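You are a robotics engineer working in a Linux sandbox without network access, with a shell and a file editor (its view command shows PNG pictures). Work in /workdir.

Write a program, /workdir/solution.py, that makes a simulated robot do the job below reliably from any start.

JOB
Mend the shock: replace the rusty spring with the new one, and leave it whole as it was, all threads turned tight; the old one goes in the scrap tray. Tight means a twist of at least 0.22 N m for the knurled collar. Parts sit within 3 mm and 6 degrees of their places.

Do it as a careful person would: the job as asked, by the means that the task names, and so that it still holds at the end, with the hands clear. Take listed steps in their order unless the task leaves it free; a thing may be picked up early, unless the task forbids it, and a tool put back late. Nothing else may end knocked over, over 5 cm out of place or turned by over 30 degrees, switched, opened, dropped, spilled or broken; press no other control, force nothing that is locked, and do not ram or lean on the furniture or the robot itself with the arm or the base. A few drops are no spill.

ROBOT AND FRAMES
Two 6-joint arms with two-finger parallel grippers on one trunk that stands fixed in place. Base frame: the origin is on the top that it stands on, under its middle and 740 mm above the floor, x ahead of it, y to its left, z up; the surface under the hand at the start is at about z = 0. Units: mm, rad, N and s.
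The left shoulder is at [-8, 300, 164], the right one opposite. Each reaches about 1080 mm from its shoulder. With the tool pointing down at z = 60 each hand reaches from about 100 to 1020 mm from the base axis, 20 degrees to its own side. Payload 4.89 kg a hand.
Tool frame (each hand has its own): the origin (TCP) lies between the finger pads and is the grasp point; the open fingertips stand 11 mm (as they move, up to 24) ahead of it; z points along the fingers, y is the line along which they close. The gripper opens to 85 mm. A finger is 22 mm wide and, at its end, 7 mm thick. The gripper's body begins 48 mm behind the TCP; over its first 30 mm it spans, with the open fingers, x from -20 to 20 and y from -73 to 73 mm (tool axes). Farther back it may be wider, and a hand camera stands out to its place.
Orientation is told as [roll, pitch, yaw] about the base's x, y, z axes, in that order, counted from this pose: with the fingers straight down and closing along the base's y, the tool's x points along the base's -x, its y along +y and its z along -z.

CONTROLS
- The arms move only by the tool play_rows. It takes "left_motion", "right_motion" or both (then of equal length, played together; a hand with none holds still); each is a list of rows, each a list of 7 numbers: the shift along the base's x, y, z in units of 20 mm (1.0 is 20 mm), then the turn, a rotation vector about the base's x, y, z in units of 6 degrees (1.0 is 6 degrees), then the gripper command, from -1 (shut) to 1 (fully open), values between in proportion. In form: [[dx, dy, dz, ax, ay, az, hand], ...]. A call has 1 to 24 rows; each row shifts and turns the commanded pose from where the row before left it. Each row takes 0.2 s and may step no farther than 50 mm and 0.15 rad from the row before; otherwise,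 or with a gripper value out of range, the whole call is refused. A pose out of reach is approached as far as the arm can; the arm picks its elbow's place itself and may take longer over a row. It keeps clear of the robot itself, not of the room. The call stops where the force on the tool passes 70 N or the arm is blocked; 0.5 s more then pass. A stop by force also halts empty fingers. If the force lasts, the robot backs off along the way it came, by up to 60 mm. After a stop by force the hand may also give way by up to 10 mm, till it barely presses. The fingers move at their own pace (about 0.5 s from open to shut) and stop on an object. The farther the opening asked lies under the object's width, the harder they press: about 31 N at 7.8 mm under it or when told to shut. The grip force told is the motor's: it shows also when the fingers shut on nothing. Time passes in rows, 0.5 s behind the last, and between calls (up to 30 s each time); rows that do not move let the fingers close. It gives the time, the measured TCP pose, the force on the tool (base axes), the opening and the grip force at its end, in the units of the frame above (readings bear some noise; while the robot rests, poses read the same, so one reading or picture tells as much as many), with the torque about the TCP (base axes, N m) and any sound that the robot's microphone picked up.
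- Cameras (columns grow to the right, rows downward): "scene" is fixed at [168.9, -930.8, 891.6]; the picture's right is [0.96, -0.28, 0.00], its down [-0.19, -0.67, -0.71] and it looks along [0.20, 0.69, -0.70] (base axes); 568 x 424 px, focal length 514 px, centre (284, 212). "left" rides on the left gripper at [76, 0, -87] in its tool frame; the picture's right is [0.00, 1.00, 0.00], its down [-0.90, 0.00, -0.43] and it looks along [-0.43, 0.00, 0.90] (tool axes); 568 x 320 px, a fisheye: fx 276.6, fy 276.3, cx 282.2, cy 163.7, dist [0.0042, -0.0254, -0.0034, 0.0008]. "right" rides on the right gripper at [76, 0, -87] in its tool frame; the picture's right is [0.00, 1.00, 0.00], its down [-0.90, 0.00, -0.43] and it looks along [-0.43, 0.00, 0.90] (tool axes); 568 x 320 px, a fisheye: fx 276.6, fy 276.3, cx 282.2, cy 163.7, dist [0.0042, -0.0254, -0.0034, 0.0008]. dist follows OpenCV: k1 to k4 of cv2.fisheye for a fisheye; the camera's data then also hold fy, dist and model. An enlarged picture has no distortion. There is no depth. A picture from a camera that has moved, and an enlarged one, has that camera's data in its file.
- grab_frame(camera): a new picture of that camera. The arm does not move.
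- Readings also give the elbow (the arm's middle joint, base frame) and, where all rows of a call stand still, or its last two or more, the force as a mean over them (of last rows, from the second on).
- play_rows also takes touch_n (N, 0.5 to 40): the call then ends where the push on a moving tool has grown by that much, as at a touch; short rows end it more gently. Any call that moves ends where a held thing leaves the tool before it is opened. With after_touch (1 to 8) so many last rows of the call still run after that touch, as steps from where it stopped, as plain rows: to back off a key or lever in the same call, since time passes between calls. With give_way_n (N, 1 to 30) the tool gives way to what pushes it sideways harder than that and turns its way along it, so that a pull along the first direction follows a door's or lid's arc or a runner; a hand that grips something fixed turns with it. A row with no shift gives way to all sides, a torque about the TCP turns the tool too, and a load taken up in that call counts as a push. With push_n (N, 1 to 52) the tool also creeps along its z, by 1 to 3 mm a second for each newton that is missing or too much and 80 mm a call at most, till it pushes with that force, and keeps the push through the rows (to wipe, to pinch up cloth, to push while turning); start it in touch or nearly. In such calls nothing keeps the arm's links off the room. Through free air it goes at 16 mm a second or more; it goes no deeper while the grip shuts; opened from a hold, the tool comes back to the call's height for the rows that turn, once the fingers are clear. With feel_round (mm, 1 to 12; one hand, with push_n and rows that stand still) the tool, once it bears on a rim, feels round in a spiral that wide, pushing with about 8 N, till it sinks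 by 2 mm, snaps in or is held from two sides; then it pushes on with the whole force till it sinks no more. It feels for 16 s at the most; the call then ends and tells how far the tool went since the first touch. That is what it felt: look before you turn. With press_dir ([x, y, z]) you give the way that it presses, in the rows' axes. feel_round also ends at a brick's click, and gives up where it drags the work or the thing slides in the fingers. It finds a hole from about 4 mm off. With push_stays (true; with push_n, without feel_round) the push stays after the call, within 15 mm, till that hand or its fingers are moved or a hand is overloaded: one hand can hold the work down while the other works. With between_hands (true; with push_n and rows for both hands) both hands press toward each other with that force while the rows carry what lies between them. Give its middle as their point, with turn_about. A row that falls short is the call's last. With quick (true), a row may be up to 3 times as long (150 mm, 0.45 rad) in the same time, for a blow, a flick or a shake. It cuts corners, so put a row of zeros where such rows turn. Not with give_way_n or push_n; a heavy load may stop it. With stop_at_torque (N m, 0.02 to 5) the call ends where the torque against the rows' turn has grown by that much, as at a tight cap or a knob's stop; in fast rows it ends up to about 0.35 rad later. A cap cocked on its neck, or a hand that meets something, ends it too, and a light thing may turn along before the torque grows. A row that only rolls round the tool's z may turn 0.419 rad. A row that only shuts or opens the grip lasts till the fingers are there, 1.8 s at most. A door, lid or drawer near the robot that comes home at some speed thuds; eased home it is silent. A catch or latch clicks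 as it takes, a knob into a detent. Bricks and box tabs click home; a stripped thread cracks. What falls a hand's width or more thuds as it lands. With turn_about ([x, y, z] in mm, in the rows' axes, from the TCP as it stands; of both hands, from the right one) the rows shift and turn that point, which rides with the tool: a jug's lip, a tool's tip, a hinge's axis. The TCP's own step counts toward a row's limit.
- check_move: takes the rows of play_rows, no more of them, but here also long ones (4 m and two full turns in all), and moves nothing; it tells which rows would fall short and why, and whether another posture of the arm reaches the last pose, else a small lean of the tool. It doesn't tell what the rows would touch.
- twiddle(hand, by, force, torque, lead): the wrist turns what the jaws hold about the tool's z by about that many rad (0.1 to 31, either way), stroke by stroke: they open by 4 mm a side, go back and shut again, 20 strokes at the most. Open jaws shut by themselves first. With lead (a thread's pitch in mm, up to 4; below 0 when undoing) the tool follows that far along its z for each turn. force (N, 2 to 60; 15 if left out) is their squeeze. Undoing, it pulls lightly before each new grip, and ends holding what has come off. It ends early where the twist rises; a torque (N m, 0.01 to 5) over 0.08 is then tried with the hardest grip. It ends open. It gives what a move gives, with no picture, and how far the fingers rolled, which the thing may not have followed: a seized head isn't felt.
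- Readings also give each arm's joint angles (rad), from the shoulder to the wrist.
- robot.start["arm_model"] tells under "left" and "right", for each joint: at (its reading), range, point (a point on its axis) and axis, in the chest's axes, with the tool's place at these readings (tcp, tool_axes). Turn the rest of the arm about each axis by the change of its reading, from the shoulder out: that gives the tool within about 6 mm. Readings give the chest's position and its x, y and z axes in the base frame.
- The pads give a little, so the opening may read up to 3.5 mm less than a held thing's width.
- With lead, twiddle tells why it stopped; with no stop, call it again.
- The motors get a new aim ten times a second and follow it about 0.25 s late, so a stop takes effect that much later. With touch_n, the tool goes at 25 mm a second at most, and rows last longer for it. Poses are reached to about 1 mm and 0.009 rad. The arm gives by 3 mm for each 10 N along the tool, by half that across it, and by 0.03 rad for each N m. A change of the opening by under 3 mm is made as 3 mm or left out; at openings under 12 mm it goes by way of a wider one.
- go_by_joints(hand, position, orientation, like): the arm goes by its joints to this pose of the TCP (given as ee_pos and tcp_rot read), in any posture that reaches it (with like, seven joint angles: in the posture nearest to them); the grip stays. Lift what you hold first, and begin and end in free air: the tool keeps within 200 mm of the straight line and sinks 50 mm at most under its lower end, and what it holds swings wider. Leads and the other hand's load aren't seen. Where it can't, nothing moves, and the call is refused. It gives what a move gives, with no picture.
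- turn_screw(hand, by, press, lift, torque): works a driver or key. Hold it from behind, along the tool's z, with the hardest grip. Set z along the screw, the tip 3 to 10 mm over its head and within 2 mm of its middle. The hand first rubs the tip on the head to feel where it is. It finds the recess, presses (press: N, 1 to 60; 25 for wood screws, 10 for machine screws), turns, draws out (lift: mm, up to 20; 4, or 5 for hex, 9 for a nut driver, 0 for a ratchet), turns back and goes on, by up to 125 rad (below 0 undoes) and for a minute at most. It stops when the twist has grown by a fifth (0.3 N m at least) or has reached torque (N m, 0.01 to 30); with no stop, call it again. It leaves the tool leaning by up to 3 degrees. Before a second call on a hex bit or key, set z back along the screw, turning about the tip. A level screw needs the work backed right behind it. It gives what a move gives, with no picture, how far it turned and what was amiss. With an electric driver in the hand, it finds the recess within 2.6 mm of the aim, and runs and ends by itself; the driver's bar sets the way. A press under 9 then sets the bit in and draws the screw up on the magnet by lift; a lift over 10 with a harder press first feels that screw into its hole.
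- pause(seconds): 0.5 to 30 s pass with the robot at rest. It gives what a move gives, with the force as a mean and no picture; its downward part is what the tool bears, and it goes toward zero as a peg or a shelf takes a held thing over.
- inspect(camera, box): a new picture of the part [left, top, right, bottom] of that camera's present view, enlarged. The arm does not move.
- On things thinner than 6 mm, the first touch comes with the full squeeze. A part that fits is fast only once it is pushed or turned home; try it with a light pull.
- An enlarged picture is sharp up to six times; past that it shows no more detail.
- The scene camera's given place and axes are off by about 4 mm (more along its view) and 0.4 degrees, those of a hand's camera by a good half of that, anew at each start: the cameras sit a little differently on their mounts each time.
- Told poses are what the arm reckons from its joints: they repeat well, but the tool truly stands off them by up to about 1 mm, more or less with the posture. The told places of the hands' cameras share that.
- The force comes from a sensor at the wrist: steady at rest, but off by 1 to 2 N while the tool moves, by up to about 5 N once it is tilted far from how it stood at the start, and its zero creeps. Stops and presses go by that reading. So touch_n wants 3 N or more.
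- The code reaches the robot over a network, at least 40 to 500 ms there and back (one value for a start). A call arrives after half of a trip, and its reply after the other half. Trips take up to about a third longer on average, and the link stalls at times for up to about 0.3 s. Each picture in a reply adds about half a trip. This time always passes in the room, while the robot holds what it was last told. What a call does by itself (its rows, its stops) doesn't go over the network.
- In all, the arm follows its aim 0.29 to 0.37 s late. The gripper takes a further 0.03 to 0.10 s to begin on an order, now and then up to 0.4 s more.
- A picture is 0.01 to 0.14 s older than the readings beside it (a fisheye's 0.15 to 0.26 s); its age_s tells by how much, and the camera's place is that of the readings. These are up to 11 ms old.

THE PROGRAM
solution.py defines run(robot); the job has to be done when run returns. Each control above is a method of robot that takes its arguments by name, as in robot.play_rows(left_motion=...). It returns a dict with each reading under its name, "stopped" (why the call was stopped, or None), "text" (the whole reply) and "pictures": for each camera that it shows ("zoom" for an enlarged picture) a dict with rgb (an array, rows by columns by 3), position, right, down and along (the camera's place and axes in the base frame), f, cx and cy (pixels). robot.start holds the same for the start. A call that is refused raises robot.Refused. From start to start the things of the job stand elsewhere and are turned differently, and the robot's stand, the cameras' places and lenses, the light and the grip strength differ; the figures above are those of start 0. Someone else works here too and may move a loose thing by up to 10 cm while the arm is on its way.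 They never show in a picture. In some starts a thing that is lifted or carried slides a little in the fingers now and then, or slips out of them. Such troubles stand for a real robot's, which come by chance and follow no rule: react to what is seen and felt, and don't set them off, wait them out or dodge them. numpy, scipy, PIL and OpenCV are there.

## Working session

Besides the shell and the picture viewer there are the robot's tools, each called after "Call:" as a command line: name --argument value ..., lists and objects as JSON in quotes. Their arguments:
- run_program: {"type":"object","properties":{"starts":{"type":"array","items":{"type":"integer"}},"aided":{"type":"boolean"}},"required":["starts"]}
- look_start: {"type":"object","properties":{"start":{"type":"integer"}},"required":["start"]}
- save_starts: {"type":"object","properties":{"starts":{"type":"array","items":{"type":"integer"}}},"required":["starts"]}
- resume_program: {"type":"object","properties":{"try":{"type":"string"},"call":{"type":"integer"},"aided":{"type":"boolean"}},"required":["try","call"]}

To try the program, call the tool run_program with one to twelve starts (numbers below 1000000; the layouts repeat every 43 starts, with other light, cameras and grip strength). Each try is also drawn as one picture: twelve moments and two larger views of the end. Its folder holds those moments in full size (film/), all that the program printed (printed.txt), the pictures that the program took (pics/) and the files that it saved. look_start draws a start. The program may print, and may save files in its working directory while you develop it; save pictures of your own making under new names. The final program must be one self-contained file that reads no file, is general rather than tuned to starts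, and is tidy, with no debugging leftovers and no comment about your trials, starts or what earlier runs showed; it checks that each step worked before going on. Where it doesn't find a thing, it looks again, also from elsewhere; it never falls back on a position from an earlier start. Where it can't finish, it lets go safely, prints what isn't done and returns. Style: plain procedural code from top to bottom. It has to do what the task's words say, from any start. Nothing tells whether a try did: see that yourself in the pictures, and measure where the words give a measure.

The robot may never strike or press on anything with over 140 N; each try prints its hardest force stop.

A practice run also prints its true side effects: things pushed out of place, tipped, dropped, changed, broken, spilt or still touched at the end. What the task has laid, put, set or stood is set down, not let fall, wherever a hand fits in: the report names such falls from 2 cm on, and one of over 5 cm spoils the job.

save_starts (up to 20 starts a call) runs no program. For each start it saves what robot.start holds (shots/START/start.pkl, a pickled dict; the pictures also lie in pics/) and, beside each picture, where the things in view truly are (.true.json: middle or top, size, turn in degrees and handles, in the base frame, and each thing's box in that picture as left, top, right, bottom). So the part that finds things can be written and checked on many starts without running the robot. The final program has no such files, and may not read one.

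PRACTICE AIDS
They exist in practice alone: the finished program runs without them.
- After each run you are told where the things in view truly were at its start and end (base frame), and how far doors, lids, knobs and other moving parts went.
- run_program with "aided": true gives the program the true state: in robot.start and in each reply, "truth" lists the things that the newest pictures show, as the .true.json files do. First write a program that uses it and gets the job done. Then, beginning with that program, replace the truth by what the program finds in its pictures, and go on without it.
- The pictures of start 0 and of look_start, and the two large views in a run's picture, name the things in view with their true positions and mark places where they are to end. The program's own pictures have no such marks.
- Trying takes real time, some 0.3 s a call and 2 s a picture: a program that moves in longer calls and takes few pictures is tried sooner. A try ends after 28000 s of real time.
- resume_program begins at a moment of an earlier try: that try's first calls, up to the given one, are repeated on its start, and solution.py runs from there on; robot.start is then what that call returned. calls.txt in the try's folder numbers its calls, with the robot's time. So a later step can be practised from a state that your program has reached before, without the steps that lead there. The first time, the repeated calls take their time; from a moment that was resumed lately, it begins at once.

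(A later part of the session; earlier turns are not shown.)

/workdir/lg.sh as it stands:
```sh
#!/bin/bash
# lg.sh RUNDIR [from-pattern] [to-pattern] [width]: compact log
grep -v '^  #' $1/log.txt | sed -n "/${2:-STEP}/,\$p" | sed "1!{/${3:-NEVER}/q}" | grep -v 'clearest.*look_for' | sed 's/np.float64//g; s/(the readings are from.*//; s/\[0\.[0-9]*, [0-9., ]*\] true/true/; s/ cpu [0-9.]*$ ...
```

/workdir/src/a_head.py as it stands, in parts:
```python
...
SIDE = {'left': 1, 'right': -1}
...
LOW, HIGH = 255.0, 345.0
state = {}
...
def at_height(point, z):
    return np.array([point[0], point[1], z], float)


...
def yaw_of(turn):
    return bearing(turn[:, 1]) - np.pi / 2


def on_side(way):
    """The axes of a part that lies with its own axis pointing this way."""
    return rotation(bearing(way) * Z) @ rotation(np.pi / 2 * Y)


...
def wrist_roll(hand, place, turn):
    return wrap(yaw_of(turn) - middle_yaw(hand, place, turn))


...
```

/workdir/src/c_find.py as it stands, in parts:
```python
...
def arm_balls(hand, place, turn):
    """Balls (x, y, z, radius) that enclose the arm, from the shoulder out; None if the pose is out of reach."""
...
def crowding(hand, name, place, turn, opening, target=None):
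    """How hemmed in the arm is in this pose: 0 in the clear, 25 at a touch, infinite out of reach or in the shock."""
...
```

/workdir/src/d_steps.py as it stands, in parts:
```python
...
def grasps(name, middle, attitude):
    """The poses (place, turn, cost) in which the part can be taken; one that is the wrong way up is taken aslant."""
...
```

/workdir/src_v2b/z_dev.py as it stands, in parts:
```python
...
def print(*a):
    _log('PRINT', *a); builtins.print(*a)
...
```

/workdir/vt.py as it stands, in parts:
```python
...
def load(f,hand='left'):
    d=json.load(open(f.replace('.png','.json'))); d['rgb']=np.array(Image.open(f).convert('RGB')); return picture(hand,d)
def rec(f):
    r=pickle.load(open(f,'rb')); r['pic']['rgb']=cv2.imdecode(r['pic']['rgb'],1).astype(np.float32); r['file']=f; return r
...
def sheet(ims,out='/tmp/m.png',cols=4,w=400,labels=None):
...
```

```bash
cd /workdir && ./lg.sh runs/025_start3 'STEP take off the collar' 'STEP lift off' 200 | head -40; echo ....; sed -n '/STEP screw the collar/,/met no seat/p' runs/025_start3/log.txt | cut -c1-220 | head -50
```

```text
STEP take off the collar call 73 t 137.0
* check_hold collar inhand [-0.9,0,18.5] ax [0.002,0.002,-1] ph -77 world [247.9,-48.5,237.1] [0.89] true [([249,-49,237],-149,0)]
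* clearest collar left [395.8,-15.2,24.2] yaw -75 pitch 0.00 crowd 0 from set_down
!!! FORCED DROP collar [305.1,-36,255.1]
PRINT Trying to take off the collar: the collar slipped out of the fingers.
* look_on_shock collar None true [([336,-33,6],-24,180)]
* colour_guesses collar [[268,-16,0],[268,-80,0],[652,-472,0],[336,-32,0]]
* fit collar [268,-16,0] ax [0,0,1] ph 0 0.00 true [([336,-33,6],-24,180)]
* fit collar [290.6,-69.3,25.1] ax [0.998,0.009,-0.066] ph -179 0.54 true [([336,-33,6],-24,180)]
* fit collar [291.1,-63.2,26.8] ax [0.998,0.038,-0.057] ph -178 0.58 true [([336,-33,6],-24,180)]
* fit collar [294.5,-67.5,30.7] ax [-0.986,0.045,0.163] ph 170 0.50 true [([336,-33,6],-24,180)]
* fit collar [291,-71.7,32.8] ax [-0.966,0.258,0] ph 165 0.24 true [([336,-33,6],-24,180)]
* fit collar [334.4,-32.4,5.7] ax [0,0,1] ph 0 0.91 [0.91] true [([336,-33,6],-24,180)]
* fit collar [334.7,-32.6,5.7] ax [0,0,1] ph 0 0.95 [0.95] true [([336,-33,6],-24,180)]
STEP lift off the washer call 177 t 349.7
....
STEP screw the collar tight call 285 t 552.4
* clearest collar left [334.7, -32.6, 125.0] yaw -180 pitch 0.00 crowd 0 from look_for cpu 0.1
  #286 558.9 l [333.9, -33.1, 255.1] [0.002, 0.002, 3.138] F [-0.5, 0.1, -0.2] Tz -0.01 w 85.1 0.1 
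  #287 561.1 l [334.0, -33.1, 124.9] [0.0, 0.0, 3.138] F [0.1, 0.1, 0.1] Tz -0.02 w 85.1 0.1 
  #288 inspect left
* fit_resting look_for collar [334.4, -32.4, 5.7] ax [0.0, 0.0, 1.0] ph 0 0.94 [0.94] true [([336.0, -33.0, 6.0], -24.0, 180)] cpu 0.0
* clearest collar left [334.4, -32.4, 23.4] yaw -165 pitch 0.00 crowd 5 from take_from_bench cpu 0.2
  #289 563.9 l [333.5, -32.9, 255.0] [0.002, 0.002, 3.138] F [-0.3, 0.2, -0.4] Tz -0.02 w 64.4 0.0 
  #290 565.3 l [333.5, -32.9, 254.7] [0.0, 0.0, -2.883] F [0.1, 0.6, -0.6] Tz -0.02 w 64.4 0.2 
  #291 568.0 l [333.3, -33.1, 78.3] [0.0, 0.0, -2.883] F [0.2, 0.3, 0.4] Tz 0.0 w 64.4 0.0 
  #292 inspect left
* precheck [0.2, -0.0, 0.0] [0.96]
  #293 569.9 l [333.3, -33.1, 78.2] [0.0, 0.0, -2.883] F [0.0, 0.2, 0.2] Tz -0.01 w 64.4 0.0 
  #294 571.1 l [333.3, -32.9, 72.0] [0.0, 0.0, -2.883] F [0.2, 0.0, 0.0] Tz -0.01 w 64.4 0.1 
  #295 572.4 l [333.3, -33.1, 46.8] [0.0, 0.0, -2.883] F [0.1, 0.2, 0.3] Tz 0.0 w 64.4 0.1 
  #296 573.6 l [334.8, -32.6, 47.5] [0.0, 0.0, -2.883] F [0.1, 0.2, -0.1] Tz -0.02 w 64.4 0.1 
  #297 577.1 l [334.5, -32.4, 23.4] [0.0, 0.0, -2.883] F [0.2, 0.0, 0.4] Tz 0.0 w 64.4 0.2 
  #298 578.4 l [334.5, -32.5, 23.4] [0.0, 0.0, -2.883] F [0.3, 0.0, 0.4] Tz 0.01 w 64.4 0.0 
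  #299 580.5 l [334.5, -32.4, 23.6] [0.0, 0.0, -2.883] F [0.4, -0.1, 0.3] Tz -0.02 w 48.8 39.4 
  #300 582.2 l [334.2, -32.4, 35.3] [0.0, 0.0, -2.883] F [0.1, -0.1, -1.4] Tz -0.01 w 48.8 39.4 
  #301 584.0 l [334.2, -32.4, 80.1] [0.0, 0.0, -2.883] F [-0.3, 0.0, -0.8] Tz -0.02 w 48.8 39.5 
  #302 586.1 l [334.4, -32.6, 254.6] [0.0, 0.0, -2.883] F [0.3, 0.1, -1.2] Tz -0.02 w 48.8 40.0 
  #303 592.0 l [274.5, -44.1, 254.6] [0.004, 0.0, 0.405] F [0.6, 0.0, -0.6] Tz -0.01 w 48.8 39.2 
  #304 595.0 l [249.8, -49.3, 254.5] [0.002, -0.004, 1.777] F [0.5, 0.2, -0.6] Tz -0.01 w 48.8 39.4 
  #305 596.3 l [250.0, -49.6, 239.3] [0.002, -0.004, 1.777] F [0.2, 0.0, -0.2] Tz 0.0 w 48.8 39.4 
  #306 inspect left
* check_hold collar inhand [-0.7, 0.0, 17.9] ax [0.007, 0.0, -1.0] ph 14 world [249.8, -48.8, 221.4] [0.89] true [([251.0, -50.0, 222.0], -116.0, 180)] cpu 0.0
  #307 598.2 l [249.5, -50.4, 239.1] [0.002, -0.004, 1.777] F [-0.2, 0.0, -0.2] Tz 0.0 w 48.8 39.1 
  #308 602.0 l [249.5, -50.3, 197.6] [0.002, -0.004, 1.777] F [0.1, 0.3, 0.0] Tz 0.0 w 48.8 40.0 
  #309 605.1 l [249.7, -50.5, 187.9] [0.004, -0.005, 1.777] F [-2.4, 1.6, 0.5] Tz 0.0 w 48.8 39.6 
PRINT Trying to screw the collar tight: the collar met no seat.
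```

```bash
cd /workdir && ./lg.sh runs/025_start12 'STEP fit the new' 'NEVER' 200 | head -60
```

```text
STEP fit the new spring call 199 t 330.6
* fit new spring [212.5,-146.3,47.7] ax [0,0,1] ph -104 0.87 true [([213,-148,48],75,0)]
* clearest new spring left [212.5,-146.3,105.7] yaw 30 pitch 0.00 crowd 0 from take_from_bench
* precheck [0.1,-0,0] [0.89]
PRINT Trying to fit the new spring: the new spring slipped out of the fingers.
* colour_guesses new spring [[92,-160,0],[68,-216,0],[496,-280,0],[128,-112,0]]
* fit new spring [85.9,-183,25] ax [-0.414,-0.91,0.011] ph 155 0.85 true [([86,-184,24],-24,90)]
* fit new spring [85.9,-182.7,24.8] ax [-0.413,-0.911,0] ph 155 0.93 true [([86,-184,24],-24,90)]
* fit new spring [85.9,-182.5,25.2] ax [0.413,0.911,-0.001] ph -24 0.90 true [([86,-184,24],-24,90)]
* clearest new spring left [96.8,-158.6,35.4] yaw 65 pitch 0.55 crowd 0 from take_from_bench
* precheck [-0.4,0.4,0] [0.92]
* check_hold new spring inhand [17.1,0,24] ax [-0.854,-0.002,-0.52] ph -94 world [85.1,-183.2,80.4] [0.95] true [([85,-185,80],-24,90)]
* clearest new spring left [321.8,-174,74.6] yaw -120 pitch -1.02 crowd 0 from set_down
* check_hold new spring inhand [17.9,-0,23.6] ax [-0.852,-0.002,-0.523] ph -94 world [314.4,-185,86] [0.95] true [([313,-187,86],160,180)]
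* clearest new spring left [321.4,-174.7,75.1] yaw -120 pitch -1.02 crowd 0 from set_down
* fit new spring [313.3,-187.4,47.9] ax [0,0,1] ph 161 0.86 true [([313,-188,48],160,180)]
* clearest new spring left [313.3,-187.4,105.9] yaw -45 pitch 0.00 crowd 0 from take_from_bench
* precheck [0.1,0.3,0] [0.89]
PRINT Trying to fit the new spring: the new spring slipped out of the fingers.
* colour_guesses new spring [[348,-416,0],[292,-440,0],[496,-292,0],[348,-356,0]]
* fit new spring [326.3,-425.1,24.3] ax [-0.943,-0.332,-0.005] ph 109 0.90 true [([326,-428,24],-71,90)]
* fit new spring [325.6,-425.4,24.5] ax [-0.944,-0.33,-0.006] ph 109 0.95 true [([326,-428,24],-71,90)]
* fit new spring [326.4,-425.1,24.4] ax [0.944,0.33,0.008] ph -70 0.94 true [([326,-428,24],-71,90)]
PRINT Trying to fit the new spring: there is no room to work with the new spring.
* fit new spring [325.7,-425.2,24.1] ax [0.944,0.329,0.006] ph -70 0.93 true [([326,-428,24],-71,90)]
* fit new spring [325.7,-425.6,24.2] ax [-0.944,-0.329,-0.006] ph 109 0.93 true [([326,-428,24],-71,90)]
PRINT Trying to fit the new spring: there is no room to work with the new spring.
* fit new spring [325.4,-426.4,24.9] ax [0.946,0.324,-0.006] ph -71 0.92 true [([326,-428,24],-71,90)]
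* fit new spring [325.2,-426.7,24.7] ax [0.946,0.324,-0.006] ph -71 0.91 true [([326,-428,24],-71,90)]
PRINT Trying to fit the new spring: there is no room to work with the new spring.
* fit new spring [327.4,-428.3,21.5] ax [-0.945,-0.328,-0.007] ph 109 0.89 true [([326,-428,24],-71,90)]
* fit new spring [327,-428.1,21.5] ax [-0.945,-0.328,-0.007] ph 109 0.90 true [([326,-428,24],-71,90)]
PRINT Trying to fit the new spring: there is no room to work with the new spring.
PRINT Not done: fit the new spring; fit the washer; screw the collar tight; push in the b1; push in the b2; squeeze the bushes home; see that the rusty spring is still in the tray.
STEP take the hands clear call 320 t 535.3
```

```bash
cd /workdir && cat vt.py; for s in 10 12 14; do grep -h 'check_hold collar\|look_on_shock collar' runs/025_start$s/log.txt | sed 's/.*true/'$s' true/' | tr '\n' ' '; echo; done; grep -l 'collar.*180)\]' runs/02*/log.txt; sed -n '/STEP screw the collar/,$p' runs/025_start3/log.txt | grep -B2 'met no seat' | cut -c1-170
```

```text
import pickle, glob, sys
exec(open('src/a_head.py').read()+open('src/b_vision.py').read()+open('src/c_find.py').read()+open('src/d_steps.py').read())
import json
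from PIL import Image
state['mount']={'left':np.zeros(3),'right':np.zeros(3)}
def load(f,hand='left'):
    d=json.load(open(f.replace('.png','.json'))); d['rgb']=np.array(Image.open(f).convert('RGB')); return picture(hand,d)
def rec(f):
    r=pickle.load(open(f,'rb')); r['pic']['rgb']=cv2.imdecode(r['pic']['rgb'],1).astype(np.float32); r['file']=f; return r
def draw(pic,shape,place,turn,im=None,col=(0,255,0)):
    im=pic['rgb'].astype(np.uint8).copy() if im is None else im
    for u in outline(pic,shape,place,turn)[1]: cv2.circle(im,(int(u[0]*8),int(u[1]*8)),8,col,-1,cv2.LINE_AA,3)
    return im
def sheet(ims,out='/tmp/m.png',cols=4,w=400,labels=None):
    T=[]
    for i,im in enumerate(ims):
        t=cv2.resize(np.ascontiguousarray(np.asarray(im).astype(np.uint8)[::-1,::-1]),(w,w),interpolation=cv2.INTER_AREA)
        if labels: cv2.putText(t,labels[i],(2,12),0,0.42,(0,255,0),1,cv2.LINE_AA)
        T.append(t)
    while len(T)%cols: T.append(np.zeros_like(T[0]))
    Image.fromarray(np.vstack([np.hstack(T[i:i+cols]) for i in range(0,len(T),cols)])).save(out)
10 true [([350.0, -50.0, 237.0], -84.0, 0)] cpu 0.0 10 true [([350.0, -50.0, 175.0], -54.0, 0)] cpu 0.1 10 true [([350.0, -50.0, 236.0], -51.0, 0)] cpu 0.0 10 true [([352.0, -50.0, 221.0], -51.0, 0)] cpu 0.0 10 true [([350.0, -50.0, 166.0], -71.0, 0)] cpu 0.1 
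12 true [([250.0, -50.0, 237.0], -150.0, 0)] cpu 0.0 
14 true [([250.0, 50.0, 238.0], -157.0, 0)] cpu 0.0 14 true [([250.0, 50.0, 175.0], -155.0, 0)] cpu 0.1 14 true [([249.0, 50.0, 235.0], -153.0, 0)] cpu 0.0 14 true [([250.0, 50.0, 222.0], -152.0, 0)] cpu 0.0 14 true [([250.0, 50.0, 166.0], -170.0, 0)] cpu 0.1 
runs/025_start12/log.txt
runs/025_start3/log.txt
  #308 602.0 l [249.5, -50.3, 197.6] [0.002, -0.004, 1.777] F [0.1, 0.3, 0.0] Tz 0.0 w 48.8 40.0 
  #309 605.1 l [249.7, -50.5, 187.9] [0.004, -0.005, 1.777] F [-2.4, 1.6, 0.5] Tz 0.0 w 48.8 39.6 
PRINT Trying to screw the collar tight: the collar met no seat.
--
  #346 679.9 l [249.4, -49.9, 197.3] [-0.002, 0.005, 1.776] F [0.1, 0.3, -0.4] Tz -0.01 w 48.8 39.3 
  #347 682.9 l [249.5, -50.7, 187.4] [-0.002, 0.005, 1.776] F [0.2, 0.1, 0.0] Tz 0.0 w 48.8 40.0 
PRINT Trying to screw the collar tight: the collar met no seat.
--
  #380 745.5 l [249.1, -49.4, 196.3] [-0.002, 0.0, 1.782] F [0.2, 0.0, -0.4] Tz 0.02 w 48.5 39.6 
  #381 748.6 l [249.3, -49.4, 186.3] [-0.002, 0.0, 1.782] F [0.3, 0.1, 0.0] Tz -0.01 w 48.5 39.3 
PRINT Trying to screw the collar tight: the collar met no seat.
--
  #412 810.9 l [248.9, -51.7, 195.7] [0.002, 0.002, 1.777] F [0.1, -0.1, -0.5] Tz 0.0 w 48.5 40.3 
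  #413 814.0 l [249.3, -51.4, 185.5] [0.002, 0.002, 1.777] F [0.1, 0.0, -0.3] Tz -0.01 w 48.5 39.3 
PRINT Trying to screw the collar tight: the collar met no seat.
--
  #449 889.2 l [248.3, -49.8, 196.5] [-0.004, 0.002, 1.778] F [0.0, 0.0, -0.3] Tz -0.01 w 48.5 39.7 
  #450 892.2 l [248.6, -50.2, 186.0] [-0.004, 0.002, 1.778] F [0.3, -0.2, -0.5] Tz 0.01 w 48.5 39.1 
PRINT Trying to screw the collar tight: the collar met no seat.
--
  #483 953.6 l [248.5, -49.0, 196.4] [-0.005, 0.002, 1.78] F [0.3, -0.1, -0.3] Tz -0.01 w 48.5 39.2 
  #484 956.7 l [248.7, -49.2, 186.5] [-0.005, 0.002, 1.78] F [0.2, 0.3, -0.1] Tz -0.01 w 48.5 39.7 
PRINT Trying to screw the collar tight: the collar met no seat.
```

```bash
cd /workdir && ls runs/025_start3/view_* | tr '\n' ' ' | sed 's/runs.025_start3.view_//g'; ls runs/025_start10/view_* | tr '\n' ' ' | sed 's/runs.025_start10.view_//g'; grep -n 'STEP screw' runs/025_start10/log.txt runs/025_start2/log.txt
```

```text
0014.pkl 0017.pkl 0020.pkl 0023.pkl 0026.pkl 0029.pkl 0039.pkl 0057.pkl 0065.pkl 0068.pkl 0073.pkl 0126.pkl 0133.pkl 0136.pkl 0148.pkl 0152.pkl 0157.pkl 0162.pkl 0167.pkl 0172.pkl 0177.pkl 0189.pkl 0200.pkl 0212.pkl 0215.pkl 0225.pkl 0231.pkl 0235.pkl 0248.pkl 0258.pkl 0262.pkl 0265.pkl 0277.pkl 0285.pkl 0288.pkl 0292.pkl 0306.pkl 0312.pkl 0324.pkl 0329.pkl 0343.pkl 0350.pkl 0361.pkl 0366.pkl 0378.pkl 0384.pkl 0394.pkl 0398.pkl 0410.pkl 0416.pkl 0428.pkl 0433.pkl 0447.pkl 0453.pkl 0464.pkl 0469.pkl 0481.pkl 0487.pkl 0014.pkl 0017.pkl 0020.pkl 0023.pkl 0026.pkl 0029.pkl 0040.pkl 0048.pkl 0051.pkl 0053.pkl 0056.pkl 0059.pkl 0064.pkl 0067.pkl 0070.pkl 0075.pkl 0086.pkl 0137.pkl 0145.pkl 0159.pkl 0175.pkl 0184.pkl 0196.pkl 0199.pkl 0208.pkl 0214.pkl 0217.pkl 0230.pkl 0241.pkl 0244.pkl 0247.pkl 0263.pkl 0267.pkl 0272.pkl 0277.pkl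 0281.pkl 0293.pkl 0302.pkl 0305.pkl 0308.pkl 0321.pkl 0372.pkl 0375.pkl 0379.pkl 0390.pkl 0401.pkl 0404.pkl 0407.pkl 0418.pkl 0430.pkl 0442.pkl runs/025_start10/log.txt:388:STEP screw the collar tight call 302 t 569.8
runs/025_start2/log.txt:330:STEP screw the collar tight call 258 t 435.8
```

```bash
cd /workdir && cat > /tmp/a.py <<'E'
exec(open('vt.py').read())
fs=['runs/025_start3/view_0288.pkl','runs/025_start3/view_0292.pkl','runs/025_start3/view_0306.pkl','runs/025_start10/view_0305.pkl','runs/025_start10/view_0308.pkl','runs/025_start10/view_0321.pkl']
ims=[];labs=[]
for f in fs:
    r=rec(f); im=r['pic']['rgb']; print(im.shape); ims.append(np.clip(im*1.5,0,255)); labs.append(f[9:]+r['caller'])
sheet(ims,cols=3,w=560,labels=labs)
E
python3 /tmp/a.py
```

```text
(568, 568, 3)
(568, 568, 3)
(568, 568, 3)
(568, 568, 3)
(568, 568, 3)
(568, 568, 3)
```

View /tmp/m.png

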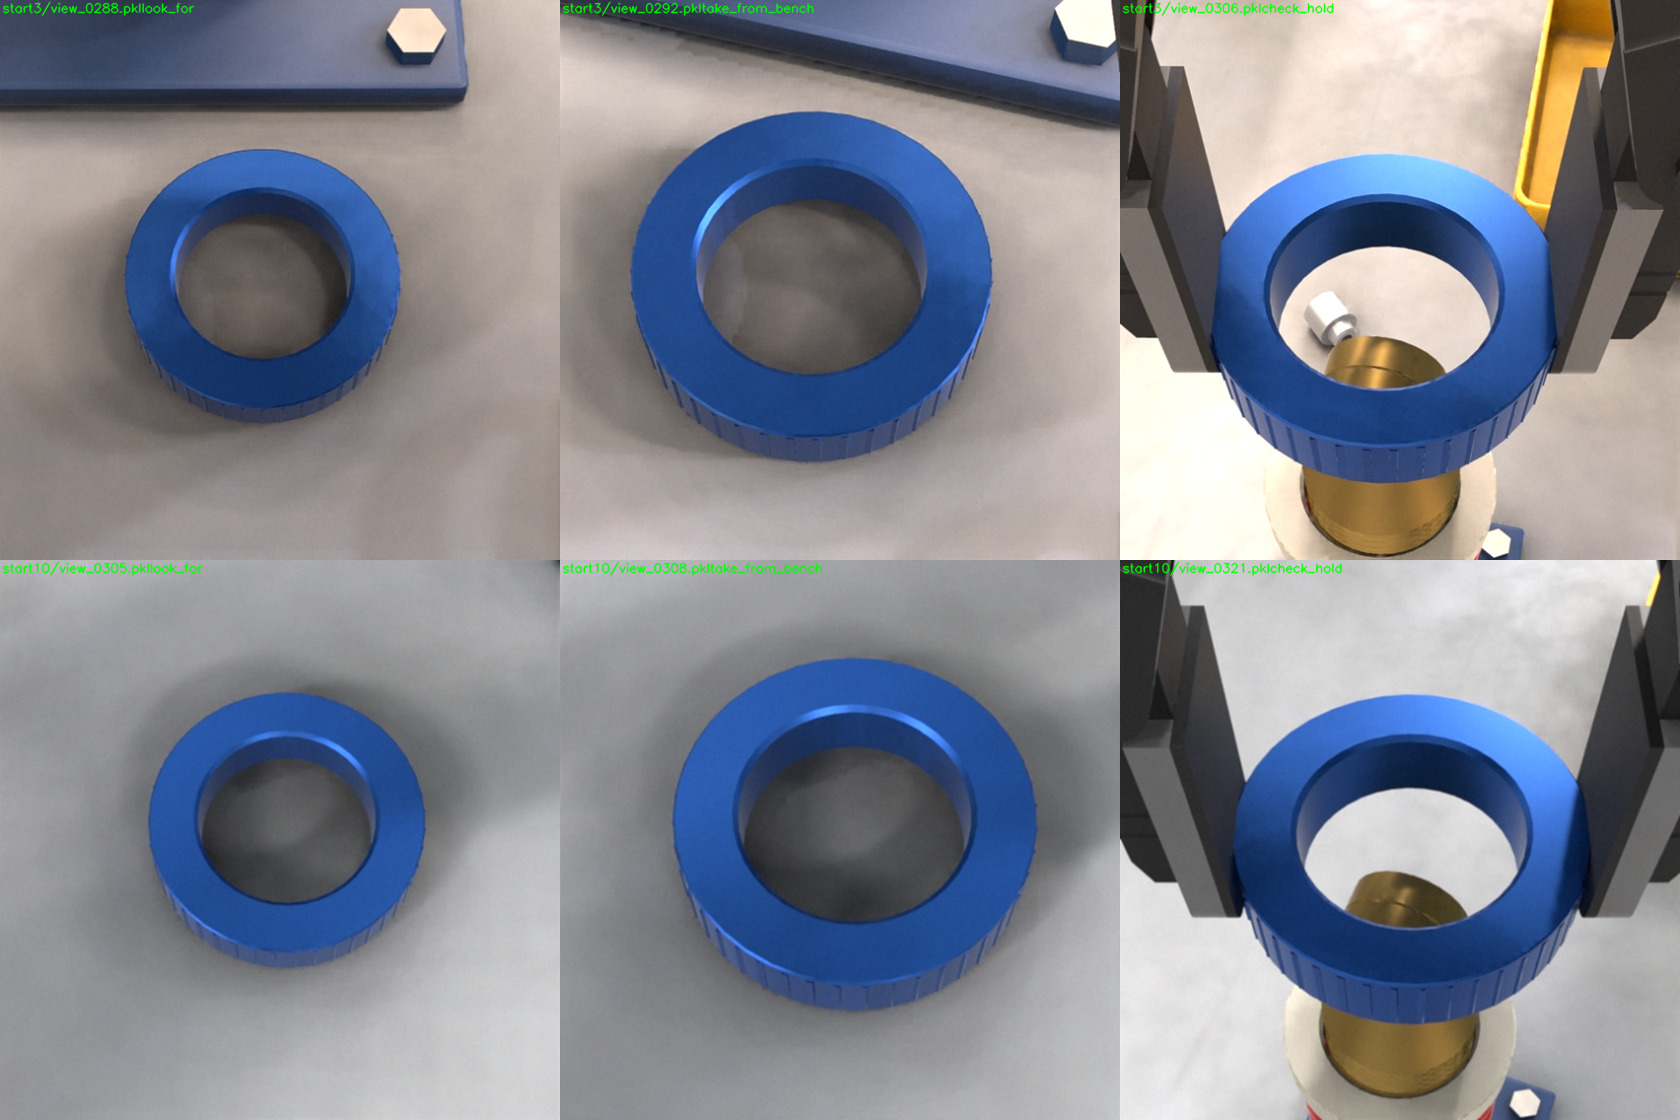

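```bash
cd /workdir && cat > /tmp/b.py <<'E'
exec(open('vt.py').read())
run='runs/025_start12'
fs=sorted(glob.glob(run+'/view_*.pkl')); r=rec(fs[-1])
state.update(r['state']); state.update(pickle.load(open(run+'/maps.pkl','rb'))); state['failed']=[]
print(state['foot'])
mid=np.array([326.4,-425.1,24.4]); att=on_side(np.array([.944,.33,0]))
for hand in SIDE:
  for p,t,c in grasps('new spring',mid,att):
    arm=arm_balls(hand,p,t)
    print(hand,p.round(),round(np.degrees(yaw_of(t))),round(np.arcsin(t[2,0]),2),arm is None, arm_balls(hand,at_height(p,HIGH),t) is None, round(wrist_roll(hand,p,t),2),crowding(hand,'new spring',p,t,68))
im=np.dstack([np.clip(state['open'],0,255),np.clip(state['bare']*4,0,255),state['bare']*0]).astype(np.uint8)
Image.fromarray(cv2.resize(im[::-1,::-1],None,fx=3,fy=3,interpolation=0)).save('/tmp/m.png')
E
python3 /tmp/b.py
```

```text
{'left': array([ 60.1, 420.1, 164. ]), 'right': array([  60.1, -419.9,  164. ])}
left [ 302. -434.   35.] 19 -0.55 False True 1.62 inf
left [ 351. -416.   35.] 19 0.55 False True 1.28 inf
left [ 353. -416.   33.] 19 0.8 False True 1.23 inf
left [ 355. -415.   30.] 19 1.05 True True 1.19 inf
left [ 351. -416.   35.] -161 -0.55 False True -1.86 inf
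left [ 302. -434.   35.] -161 0.55 False True -1.52 inf
left [ 299. -435.   33.] -161 0.8 True True -1.46 inf
left [ 298. -435.   30.] -161 1.05 True True -1.42 inf
right [ 302. -434.   35.] 19 -0.55 True True 2.29 inf
right [ 351. -416.   35.] 19 0.55 False False 0.56 806.0
right [ 353. -416.   33.] 19 0.8 False False 0.5 1061.0
right [ 355. -415.   30.] 19 1.05 False False 0.46 1061.0
right [ 351. -416.   35.] -161 -0.55 False False -2.58 806.0
right [ 302. -434.   35.] -161 0.55 True True -0.86 inf
right [ 299. -435.   33.] -161 0.8 True True -0.47 inf
right [ 298. -435.   30.] -161 1.05 True True -0.1 inf
```

View /workdir/runs/025_start12/film.png

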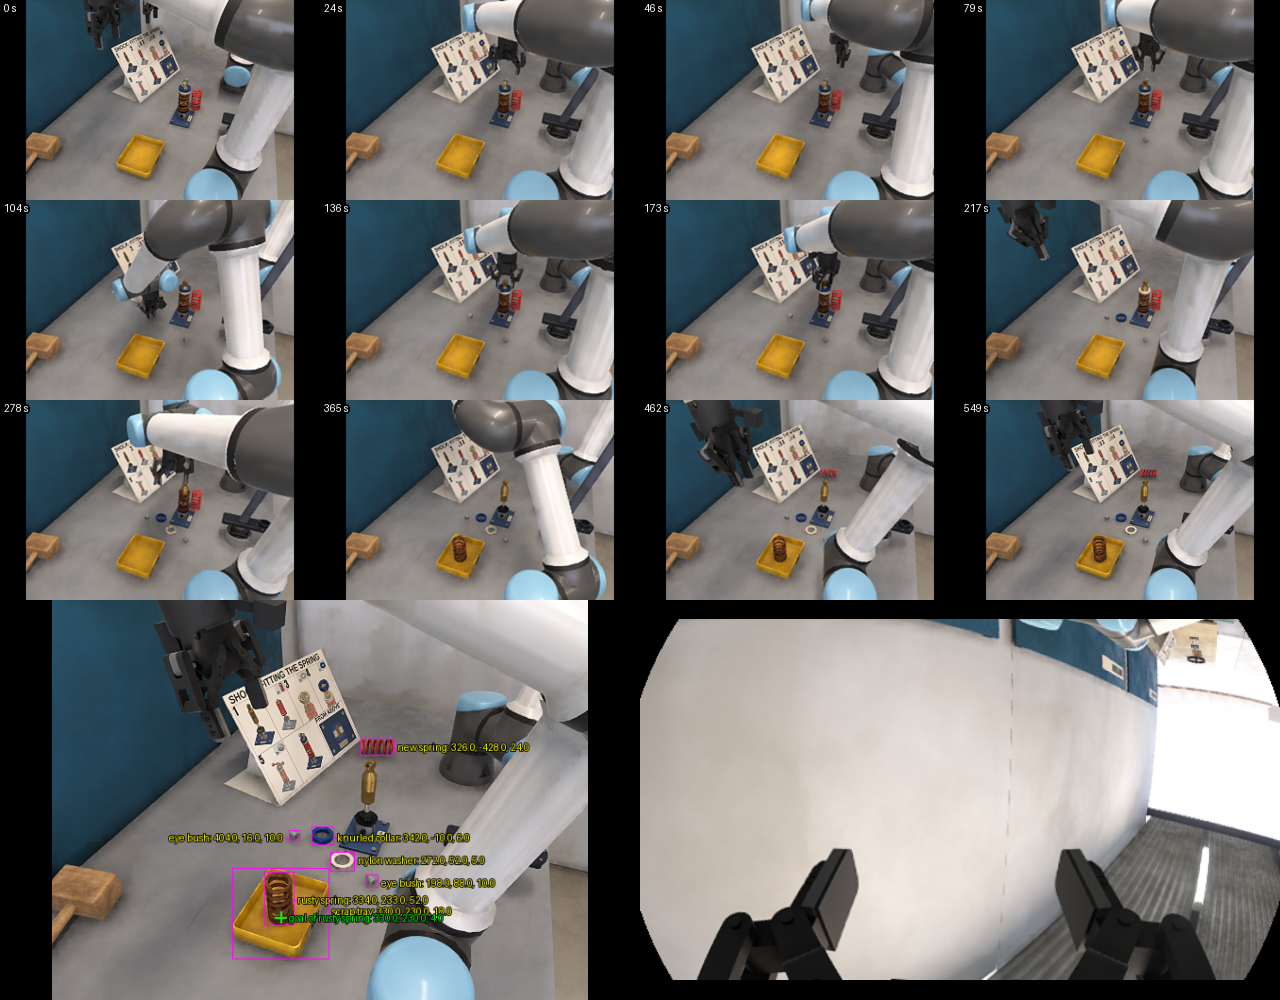

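```bash
cd /workdir && ./lg.sh runs/025_start7 'STEP lift off' 'STEP see how' 170 | grep -v 'patch_guesses.*-> \[\]' | head -90
```

```text
STEP lift off the washer call 133 t 274.2
* check_hold washer inhand [-0.3,0,20.2] ax [0.007,0.002,-1] ph 179 world [351.4,-50.3,234.9] [0.83] true [([350,-50,236],-90,0)]
* clearest washer left [299.9,92.1,24.5] yaw -30 pitch 0.01 crowd 0 from set_down
!!! FORCED DROP washer [347.7,-43.1,255.2]
PRINT Trying to lift off the washer: the washer slipped out of the fingers.
* look_on_shock washer [353.5,-47,161.2] ax [-0.15,0.271,0.951] ph 1 true [([351,-47,171],-75,28)]
PRINT Trying to lift off the washer: the fingers missed the washer.
* look_on_shock washer None true [([350,-47,171],-73,29)]
* patch_guesses washer patch [353.5,-47,0] -> [([312,-27,33],(0),0.61),([385,-36,33],(0),0.56),([385,-34,33],(0),0.56)] true [([350,-47,171],-73,29)]
* patch_guesses washer patch [353.5,-217,0] -> [([397,-93,32],(0.1),0.66),([305,-79,25],(-0.1),0.54)] true [([350,-47,171],-73,29)]
* patch_guesses washer patch [523.5,-47,0] -> [([538,-145,25],(0),0.66),([529,-119,28],(0),0.55),([606,-62,30],(0),0.51),([552,-75,25],(0.1),0.51),([406,-24,23],(0.4),0.5
* patch_guesses washer patch [183.5,-217,0] -> [([305,-88,28],(0.1),0.5)] true [([350,-47,171],-73,29)]
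* patch_guesses washer patch [523.5,-217,0] -> [([534,-90,24],(0.3),0.77),([546,-177,21],(0.2),0.58),([536,-146,28],(0),0.52),([572,-244,29],(0.1),0.52),([581,-273,25],(0
* fit washer [538.3,-92,24.7] ax [-0.564,-0.695,0.446] ph -10 0.51 true [([350,-47,171],-73,29)]
* fit washer [526.7,-97.4,31.2] ax [-0.469,0.88,0.08] ph 116 0.83 true [([350,-47,171],-73,29)]
* fit washer [528.6,-97.2,28.6] ax [-0.431,0.9,0.064] ph 116 0.83 true [([350,-47,171],-73,29)]
* fit washer [541.9,-91.8,25] ax [0.071,0.997,0] ph 85 0.30 true [([350,-47,171],-73,29)]
* patch_guesses washer patch [183.5,123,0] -> [([304,-9,33],(0.1),0.5)] true [([350,-47,171],-73,29)]
* patch_guesses washer patch [523.5,123,0] -> [([501,243,31],(-0),0.8),([501,195,34],(-0),0.77),([501,230,32],(-0),0.67),([500,203,25],(0),0.56),([501,172,25],(0),0.55)] 
* fit washer [502,249.5,29] ax [0.999,0.052,0] ph 2 0.31 true [([350,-47,171],-73,29)]
* fit washer [500.9,194.8,33.6] ax [0,0,1] ph 0 0.00 true [([350,-47,171],-73,29)]
* patch_guesses washer patch [693.5,-47,0] -> [([595,-12,30],(0.3),0.53)] true [([350,-47,171],-73,29)]
* patch_guesses washer patch [523.5,-387,0] -> [([613,-372,29],(0.3),0.86)] true [([350,-47,171],-73,29)]
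* fit washer [605.2,-375.3,32.5] ax [0.818,0.301,0.491] ph -4 0.55 true [([350,-47,171],-73,29)]
* fit washer [614.7,-379.5,24.6] ax [0.801,0.437,0.408] ph -34 0.36 true [([350,-47,171],-73,29)]
* patch_guesses washer patch [693.5,-217,0] -> [([834,-162,28],(-0.1),0.66),([608,-69,24],(0.1),0.64),([820,-165,25],(-0.1),0.58),([582,-252,25],(0),0.52),([667,-248,24],
* patch_guesses washer patch [523.5,293,0] -> [([501,196,31],(-0.1),0.63),([501,213,25],(0),0.51),([500,256,25],(0),0.51)] true [([350,-47,171],-73,29)]
* patch_guesses washer patch [693.5,-387,0] -> [([580,-290,28],(0.1),0.52),([594,-305,27],(0.1),0.51)] true [([350,-47,171],-73,29)]
* patch_guesses washer patch [693.5,293,0] -> [([754,310,24],(0.2),0.63)] true [([350,-47,171],-73,29)]
* patch_guesses washer patch [523.5,-557,0] -> [([634,-432,25],(0.4),0.56)] true [([350,-47,171],-73,29)]
* patch_guesses washer patch [693.5,-557,0] -> [([633,-420,25],(0.2),0.89)] true [([350,-47,171],-73,29)]
* fit washer [621.4,-419.3,32.5] ax [0.82,0.3,0.488] ph -4 0.56 true [([350,-47,171],-73,29)]
PRINT Trying to lift off the washer: the left hand fell short of its aim.
* look_on_shock washer None true [([350,-47,171],-73,29)]
* patch_guesses washer patch [353.5,-47,0] -> [([306,-55,24],(-0.1),0.53)] true [([350,-47,171],-73,29)]
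* patch_guesses washer patch [183.5,-47,0] -> [([306,-39,29],(0.1),0.54)] true [([350,-47,171],-73,29)]
* patch_guesses washer patch [523.5,-47,0] -> [([408,-74,28],(0.4),0.56),([523,-118,24],(-0.1),0.52)] true [([350,-47,171],-73,29)]
* patch_guesses washer patch [523.5,-217,0] -> [([540,-92,25],(0),0.68),([530,-126,24],(0),0.64),([552,-185,23],(0),0.6),([546,-170,25],(0),0.57),([537,-144,25],(0),0.54)
* patch_guesses washer patch [183.5,123,0] -> [([305,-2,33],(0.1),0.51)] true [([350,-47,171],-73,29)]
* patch_guesses washer patch [523.5,123,0] -> [([501,195,29],(-0.1),0.81),([501,185,28],(-0.1),0.8),([378,25,25],(0.4),0.66),([408,-5,26],(0.4),0.59),([501,163,28],(-0.1)
* fit washer [514.7,194.9,8.3] ax [0,0,1] ph 0 0.14 true [([350,-47,171],-73,29)]
* fit washer [497.4,187.1,24.6] ax [0.884,-0.227,0.408] ph 14 0.33 true [([350,-47,171],-73,29)]
* patch_guesses washer patch [693.5,-47,0] -> [([705,-64,25],(0),0.58),([736,-146,25],(0),0.57),([578,-73,26],(-0.2),0.57),([635,-52,26],(-0.2),0.54),([581,-168,25],(0.4)
* patch_guesses washer patch [523.5,-387,0] -> [([624,-388,23],(0.2),0.88),([587,-291,24],(0.2),0.58),([572,-243,26],(0.1),0.51),([646,-437,25],(0),0.5)] true [([350,-47,
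* patch_guesses washer patch [693.5,-217,0] -> [([601,-134,25],(0),0.63),([602,-306,22],(0.2),0.53),([714,-310,24],(0.4),0.5)] true [([350,-47,171],-73,29)]
* patch_guesses washer patch [523.5,293,0] -> [([502,254,30],(-0.1),0.84),([501,235,25],(0),0.54)] true [([350,-47,171],-73,29)]
* fit washer [499.7,247.5,29] ax [1,0.005,0] ph 0 0.85 true [([350,-47,171],-73,29)]
* fit washer [496.2,254.7,28.6] ax [0.892,-0.194,0.408] ph 16 0.27 true [([350,-47,171],-73,29)]
* patch_guesses washer patch [693.5,-387,0] -> [([647,-423,25],(0),0.65),([623,-375,25],(0),0.59),([589,-306,24],(-0),0.58),([656,-357,25],(0.4),0.58),([629,-394,25],(0),
* patch_guesses washer patch [693.5,293,0] -> [([756,304,25],(0.1),0.51)] true [([350,-47,171],-73,29)]
* patch_guesses washer patch [353.5,-557,0] -> [([442,-547,24],(0.4),0.55),([471,-537,25],(0),0.52),([484,-682,25],(0),0.5)] true [([350,-47,171],-73,29)]
* patch_guesses washer patch [523.5,-557,0] -> [([627,-412,30],(0.4),0.8),([632,-578,25],(0),0.72),([637,-587,25],(0),0.69),([617,-555,25],(0),0.57),([603,-534,25],(0),0.
* fit washer [621.8,-412.7,24.6] ax [0.855,0.32,0.408] ph -8 0.50 true [([350,-47,171],-73,29)]
* fit washer [611.6,-418.2,26.7] ax [0.613,0.221,0.759] ph -5 0.46 true [([350,-47,171],-73,29)]
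* fit washer [620.2,-412.1,27.3] ax [0.919,0.332,0.213] ph -26 0.46 true [([350,-47,171],-73,29)]
* fit washer [624.3,-401.8,24.6] ax [0.798,0.444,0.408] ph -33 0.33 true [([350,-47,171],-73,29)]
* fit washer [644.7,-577.8,24.6] ax [0.895,0.179,0.408] ph -17 0.03 true [([350,-47,171],-73,29)]
* patch_guesses washer patch [183.5,463,0] -> [([109,371,27],(-0.1),0.55),([94,363,25],(-0.1),0.52)] true [([350,-47,171],-73,29)]
* patch_guesses washer patch [523.5,463,0] -> [([454,319,25],(0.4),0.57),([471,319,25],(0.4),0.56)] true [([350,-47,171],-73,29)]
* patch_guesses washer patch [693.5,-557,0] -> [([731,-545,25],(0),0.65),([665,-538,25],(0),0.53)] true [([350,-47,171],-73,29)]
* patch_guesses washer patch [693.5,463,0] -> [([775,471,31],(0.2),0.62),([752,337,26],(0.1),0.6)] true [([350,-47,171],-73,29)]
* fit washer [611.5,-392.3,32.8] ax [0.818,0.3,0.491] ph -4 0.55 true [([350,-47,171],-73,29)]
* fit washer [613.1,-392.4,24.6] ax [0.858,0.311,0.408] ph -9 0.45 true [([350,-47,171],-73,29)]
* fit washer [603,-396.9,27.7] ax [0.614,0.221,0.758] ph -5 0.45 true [([350,-47,171],-73,29)]
* fit washer [613.3,-393.8,31.3] ax [0.92,0.333,0.21] ph 19 0.45 true [([350,-47,171],-73,29)]
* fit washer [619,-387.4,24.6] ax [0.801,0.437,0.408] ph -34 0.36 true [([350,-47,171],-73,29)]
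* fit washer [647.6,-580.9,24.6] ax [0.898,0.165,0.408] ph -18 0.04 true [([350,-47,171],-73,29)]
* fit washer [538.2,-90.7,26.7] ax [-0.562,-0.697,0.445] ph -10 0.59 true [([350,-47,171],-73,29)]
* fit washer [526.1,-97.6,31.3] ax [-0.463,0.883,0.075] ph 116 0.78 true [([350,-47,171],-73,29)]
* fit washer [526.8,-98.1,30.1] ax [-0.432,0.9,0.062] ph 116 0.82 true [([350,-47,171],-73,29)]
* fit washer [528.9,-109.3,27.3] ax [0.933,0.354,-0.061] ph -159 0.35 true [([350,-47,171],-73,29)]
* fit washer [370.3,20.3,25] ax [-0.015,1,0] ph 90 0.18 true [([350,-47,171],-73,29)]
* fit washer [731.6,-532.9,24.6] ax [0.403,0.819,0.408] ph -15 0.03 true [([350,-47,171],-73,29)]
* fit washer [640,-414.2,19.4] ax [0.613,0.199,0.765] ph -5 0.42 true [([350,-47,171],-73,29)]
PRINT Trying to lift off the washer: the washer was not found.
* look_on_shock washer None true [([350,-47,171],-73,29)]
* patch_guesses washer patch [353.5,-47,0] -> [([307,-61,22],(0.1),0.63),([307,-81,30],(0.1),0.57),([307,-18,29],(0.1),0.52)] true [([350,-47,171],-73,29)]
* patch_guesses washer patch [353.5,-217,0] -> [([328,-120,27],(0.3),0.52),([305,-94,33],(0),0.5)] true [([350,-47,171],-73,29)]
* patch_guesses washer patch [183.5,-47,0] -> [([351,11,37],(0.1),0.58),([323,-109,32],(-0.1),0.55)] true [([350,-47,171],-73,29)]
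* patch_guesses washer patch [523.5,-47,0] -> [([532,-135,23],(0.1),0.58),([570,-75,26],(-0.2),0.54),([627,-55,25],(-0.2),0.52),([541,-160,24],(0.1),0.52)] true [([350,-4
* patch_guesses washer patch [183.5,-217,0] -> [([294,-88,25],(0.4),0.54),([294,-76,25],(0.4),0.51)] true [([350,-47,171],-73,29)]
* patch_guesses washer patch [523.5,-217,0] -> [([543,-90,31],(0),0.73),([602,-342,25],(0.2),0.6)] true [([350,-47,171],-73,29)]
* patch_guesses washer patch [693.5,-47,0] -> [([669,-42,25],(-0.1),0.6),([617,-61,25],(-0.1),0.55)] true [([350,-47,171],-73,29)]
* patch_guesses washer patch [523.5,-387,0] -> [([605,-361,29],(0.4),0.76),([610,-377,31],(0.4),0.75),([624,-406,25],(0.4),0.61),([628,-419,25],(0.4),0.6),([585,-299,25],
* fit washer [602.5,-366.9,30.9] ax [0.804,0.295,0.517] ph -3 0.53 true [([350,-47,171],-73,29)]
* fit washer [612.7,-372,24.6] ax [0.883,0.232,0.408] ph -14 0.29 true [([350,-47,171],-73,29)]
* fit washer [606.8,-380.7,31.1] ax [0.802,0.294,0.519] ph -3 0.54 true [([350,-47,171],-73,29)]
* fit washer [618.7,-377.3,21.3] ax [0.912,0.336,0.234] ph 27 0.89 true [([350,-47,171],-73,29)]
* fit washer [614.9,-386.2,17.2] ax [0.527,0.418,0.74] ph -12 0.42 true [([350,-47,171],-73,29)]
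* fit washer [625.8,-387.9,25] ax [0.89,0.456,0] ph 27 0.32 true [([350,-47,171],-73,29)]
```

```bash
cd /workdir && ./lg.sh runs/025_start7 'STEP put the rusty' 'STEP screw' 170 | grep -v 'patch_guesses.*-> \[\]' | head -70
```

```text
STEP put the rusty spring in the scrap tray call 616 t 2306.9
* tray_in [432,230,0] true [([430,230,18],-90,0)]
* check_hold rusty spring inhand [-0.5,-0,57.8] ax [0.007,-0,-1] ph 74 world [428.1,230.3,287.9] true [([427,230,287],-98,1)]
* clearest rusty spring left [432,230,109.3] yaw -15 pitch 0.01 crowd 0 from set_down
* check_hold rusty spring inhand [0.1,-0,57.8] ax [0.006,-0,-1] ph 74 world [431.8,230.5,90.4] true [([431,230,89],-104,1)]
* clearest rusty spring left [432.4,229.9,109.3] yaw -15 pitch 0.01 crowd 0 from set_down
* fit rusty spring [432.1,229.3,67.5] ax [0,0,1] ph 36 0.57 true [([432,229,52],-104,0)]
* fit rusty spring [435.4,222.9,49.6] ax [0,0,1] ph -47 0.53 true [([432,229,52],-104,0)]
* fit rusty spring [432.6,229,51.8] ax [0,0,1] ph 65 0.60 true [([432,229,52],-104,0)]
* fit rusty spring [432.2,229.1,63.6] ax [0,0,1] ph -28 0.62 true [([432,229,52],-104,0)]
* tray_in [432,230,0] true [([430,230,18],-90,0)]
PRINT Trying to put the rusty spring in the scrap tray: the rusty spring is not in the tray.
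* fit rusty spring [432.6,229.7,64.9] ax [0,0,1] ph -5 0.60 true [([432,229,52],-104,0)]
* fit rusty spring [432.2,229.6,60.1] ax [0,0,1] ph -121 0.57 true [([432,229,52],-104,0)]
* fit rusty spring [431.9,228.4,65.9] ax [0,0,1] ph -31 0.66 true [([432,229,52],-104,0)]
* tray_in [430,230,0] true [([430,230,18],-90,0)]
* fit rusty spring [431.9,229.5,65.8] ax [0,0,1] ph -14 0.56 true [([432,229,52],-104,0)]
* fit rusty spring [434.4,224.6,50.8] ax [0,0,1] ph -100 0.48 true [([432,229,52],-104,0)]
* fit rusty spring [432.3,228.6,63.2] ax [0,0,1] ph -84 0.62 true [([432,229,52],-104,0)]
* clearest rusty spring left [432.3,228.6,121.2] yaw -15 pitch 0.00 crowd 0 from take_from_bench
* precheck [-0.9,0.9,0] [0.53]
* tray_in [432,230,0] true [([430,230,18],-90,0)]
* check_hold rusty spring inhand [0.4,0,58] ax [0,0.002,-1] ph -111 world [429.5,229.8,287] true [([432,229,52],-104,0)]
* clearest rusty spring left [432.4,229.9,109.5] yaw -15 pitch 0.00 crowd 0 from set_down
* check_hold rusty spring inhand [0.7,-0,56.5] ax [-0.003,0.002,-1] ph -111 world [431.7,230,90.6] true [([432,229,52],-104,0)]
* clearest rusty spring left [432.5,229.9,108] yaw -15 pitch -0.00 crowd 0 from set_down
PRINT Trying to put the rusty spring in the scrap tray: the rusty spring met something on its way down.
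* check_hold rusty spring inhand [0.7,-0,56.5] ax [-0.003,0.002,-1] ph -111 world [431.2,229.5,288.3] true [([432,229,52],-104,0)]
* clearest rusty spring left [240.4,51.6,104] yaw -45 pitch -0.00 crowd 0 from set_down
* check_hold rusty spring inhand [0.7,-0,56.5] ax [-0.003,0.002,-1] ph -111 world [240.2,51.5,84.8] true [([432,229,52],-104,0)]
* clearest rusty spring left [240.4,51.6,104] yaw -45 pitch -0.00 crowd 0 from set_down
PRINT While making safe: the rusty spring met no support.
* check_hold rusty spring inhand [0.7,-0,56.5] ax [-0.003,0.002,-1] ph -111 world [239.8,51.7,286.8] true [([432,229,52],-104,0)]
* clearest rusty spring left [300.5,91.7,104] yaw -30 pitch -0.00 crowd 0 from set_down
* check_hold rusty spring inhand [0.7,-0,56.5] ax [-0.003,0.002,-1] ph -111 world [300.5,91.7,84.3] true [([432,229,52],-104,0)]
* clearest rusty spring left [300.5,91.7,104] yaw -30 pitch -0.00 crowd 0 from set_down
PRINT While making safe: the rusty spring met no support.
* check_hold rusty spring inhand [0.7,-0,56.5] ax [-0.003,0.002,-1] ph -111 world [299.5,91.9,286.7] true [([432,229,52],-104,0)]
* clearest rusty spring left [240.5,51.9,104] yaw -15 pitch -0.00 crowd 0 from set_down
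* check_hold rusty spring inhand [0.7,-0,56.5] ax [-0.003,0.002,-1] ph -111 world [239.8,51.5,83.1] true [([432,229,52],-104,0)]
* clearest rusty spring left [240.5,51.9,104] yaw -15 pitch -0.00 crowd 0 from set_down
PRINT While making safe: the rusty spring met no support.
* check_hold rusty spring inhand [0.7,-0,56.5] ax [-0.003,0.002,-1] ph -111 world [239.8,51.9,286.1] true [([432,229,52],-104,0)]
* clearest rusty spring left [240.1,51.5,104] yaw -75 pitch -0.00 crowd 0 from set_down
* check_hold rusty spring inhand [0.7,-0,56.5] ax [-0.003,0.002,-1] ph -111 world [240.4,52.7,82.3] true [([432,229,52],-104,0)]
* clearest rusty spring left [240.1,51.5,104] yaw -75 pitch -0.00 crowd 0 from set_down
PRINT While making safe: the rusty spring met no support.
* fit rusty spring [431.9,229.5,52.3] ax [0,0,1] ph 75 0.74 true [([432,229,52],-104,0)]
* tray_in [432,230,0] true [([430,230,18],-90,0)]
STEP fit the new spring call 759 t 2600.2
* fit new spring [365.6,-273.3,47.7] ax [0,0,1] ph -86 0.85 true [([365,-274,48],94,0)]
* clearest new spring left [365.6,-273.3,105.7] yaw -90 pitch 0.00 crowd 0 from take_from_bench
* precheck [-0.5,-2.7,0] [0.91]
PRINT Trying to fit the new spring: the rusty spring slipped out of the fingers.
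* fit new spring [352.2,-372.6,44.7] ax [0,0,1] ph -127 0.79 true [([351,-372,48],94,0)]
* fit new spring [351.4,-371.6,47.5] ax [0,0,1] ph -86 0.91 true [([351,-372,48],94,0)]
* fit new spring [351.4,-371.6,47.6] ax [0,0,1] ph -86 0.88 true [([351,-372,48],94,0)]
* clearest new spring left [351.4,-372.1,107.9] yaw -90 pitch -0.30 crowd 0 from take_from_bench
* precheck [-0.1,-0.2,0] [0.93]
* check_hold new spring inhand [18.2,0,57.4] ax [-0.301,-0.003,-0.954] ph 175 world [350.9,-372,104.4] [0.94] true [([351,-372,104],93,0)]
* clearest new spring left [268,-176.1,107.7] yaw -59 pitch -0.31 crowd 0 from set_down
* check_hold new spring inhand [21.6,-0,58] ax [-0.269,0.006,-0.963] ph -163 world [266.5,-173,83.8] true [([266,-174,84],122,3)]
* clearest new spring left [270.6,-180.5,109.2] yaw -59 pitch -0.27 crowd 0 from set_down
* fit new spring [267.5,-177.7,47.8] ax [0,0,1] ph -58 0.84 true [([267,-178,48],122,0)]
* clearest new spring left [267.5,-177.7,105.8] yaw -59 pitch 0.00 crowd 0 from take_from_bench
* precheck [-0.3,0,0] [0.91]
* check_hold new spring inhand [0.1,-0,58.2] ax [-0.006,-0,-1] ph 178 world [351.4,-49.7,263.2] [0.93] true [([352,-50,263],-75,0)]
* look_on_shock new spring [349.8,-50.3,105.5] ax [0,0,1] ph 103 true [([350,-50,104],-76,0)]
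STEP fit the washer call 845 t 2759.2
* fit washer [680.5,-479.5,30] ax [-0.452,0.889,0.072] ph 116 0.84 true [([240,52,5],-147,0)]
```

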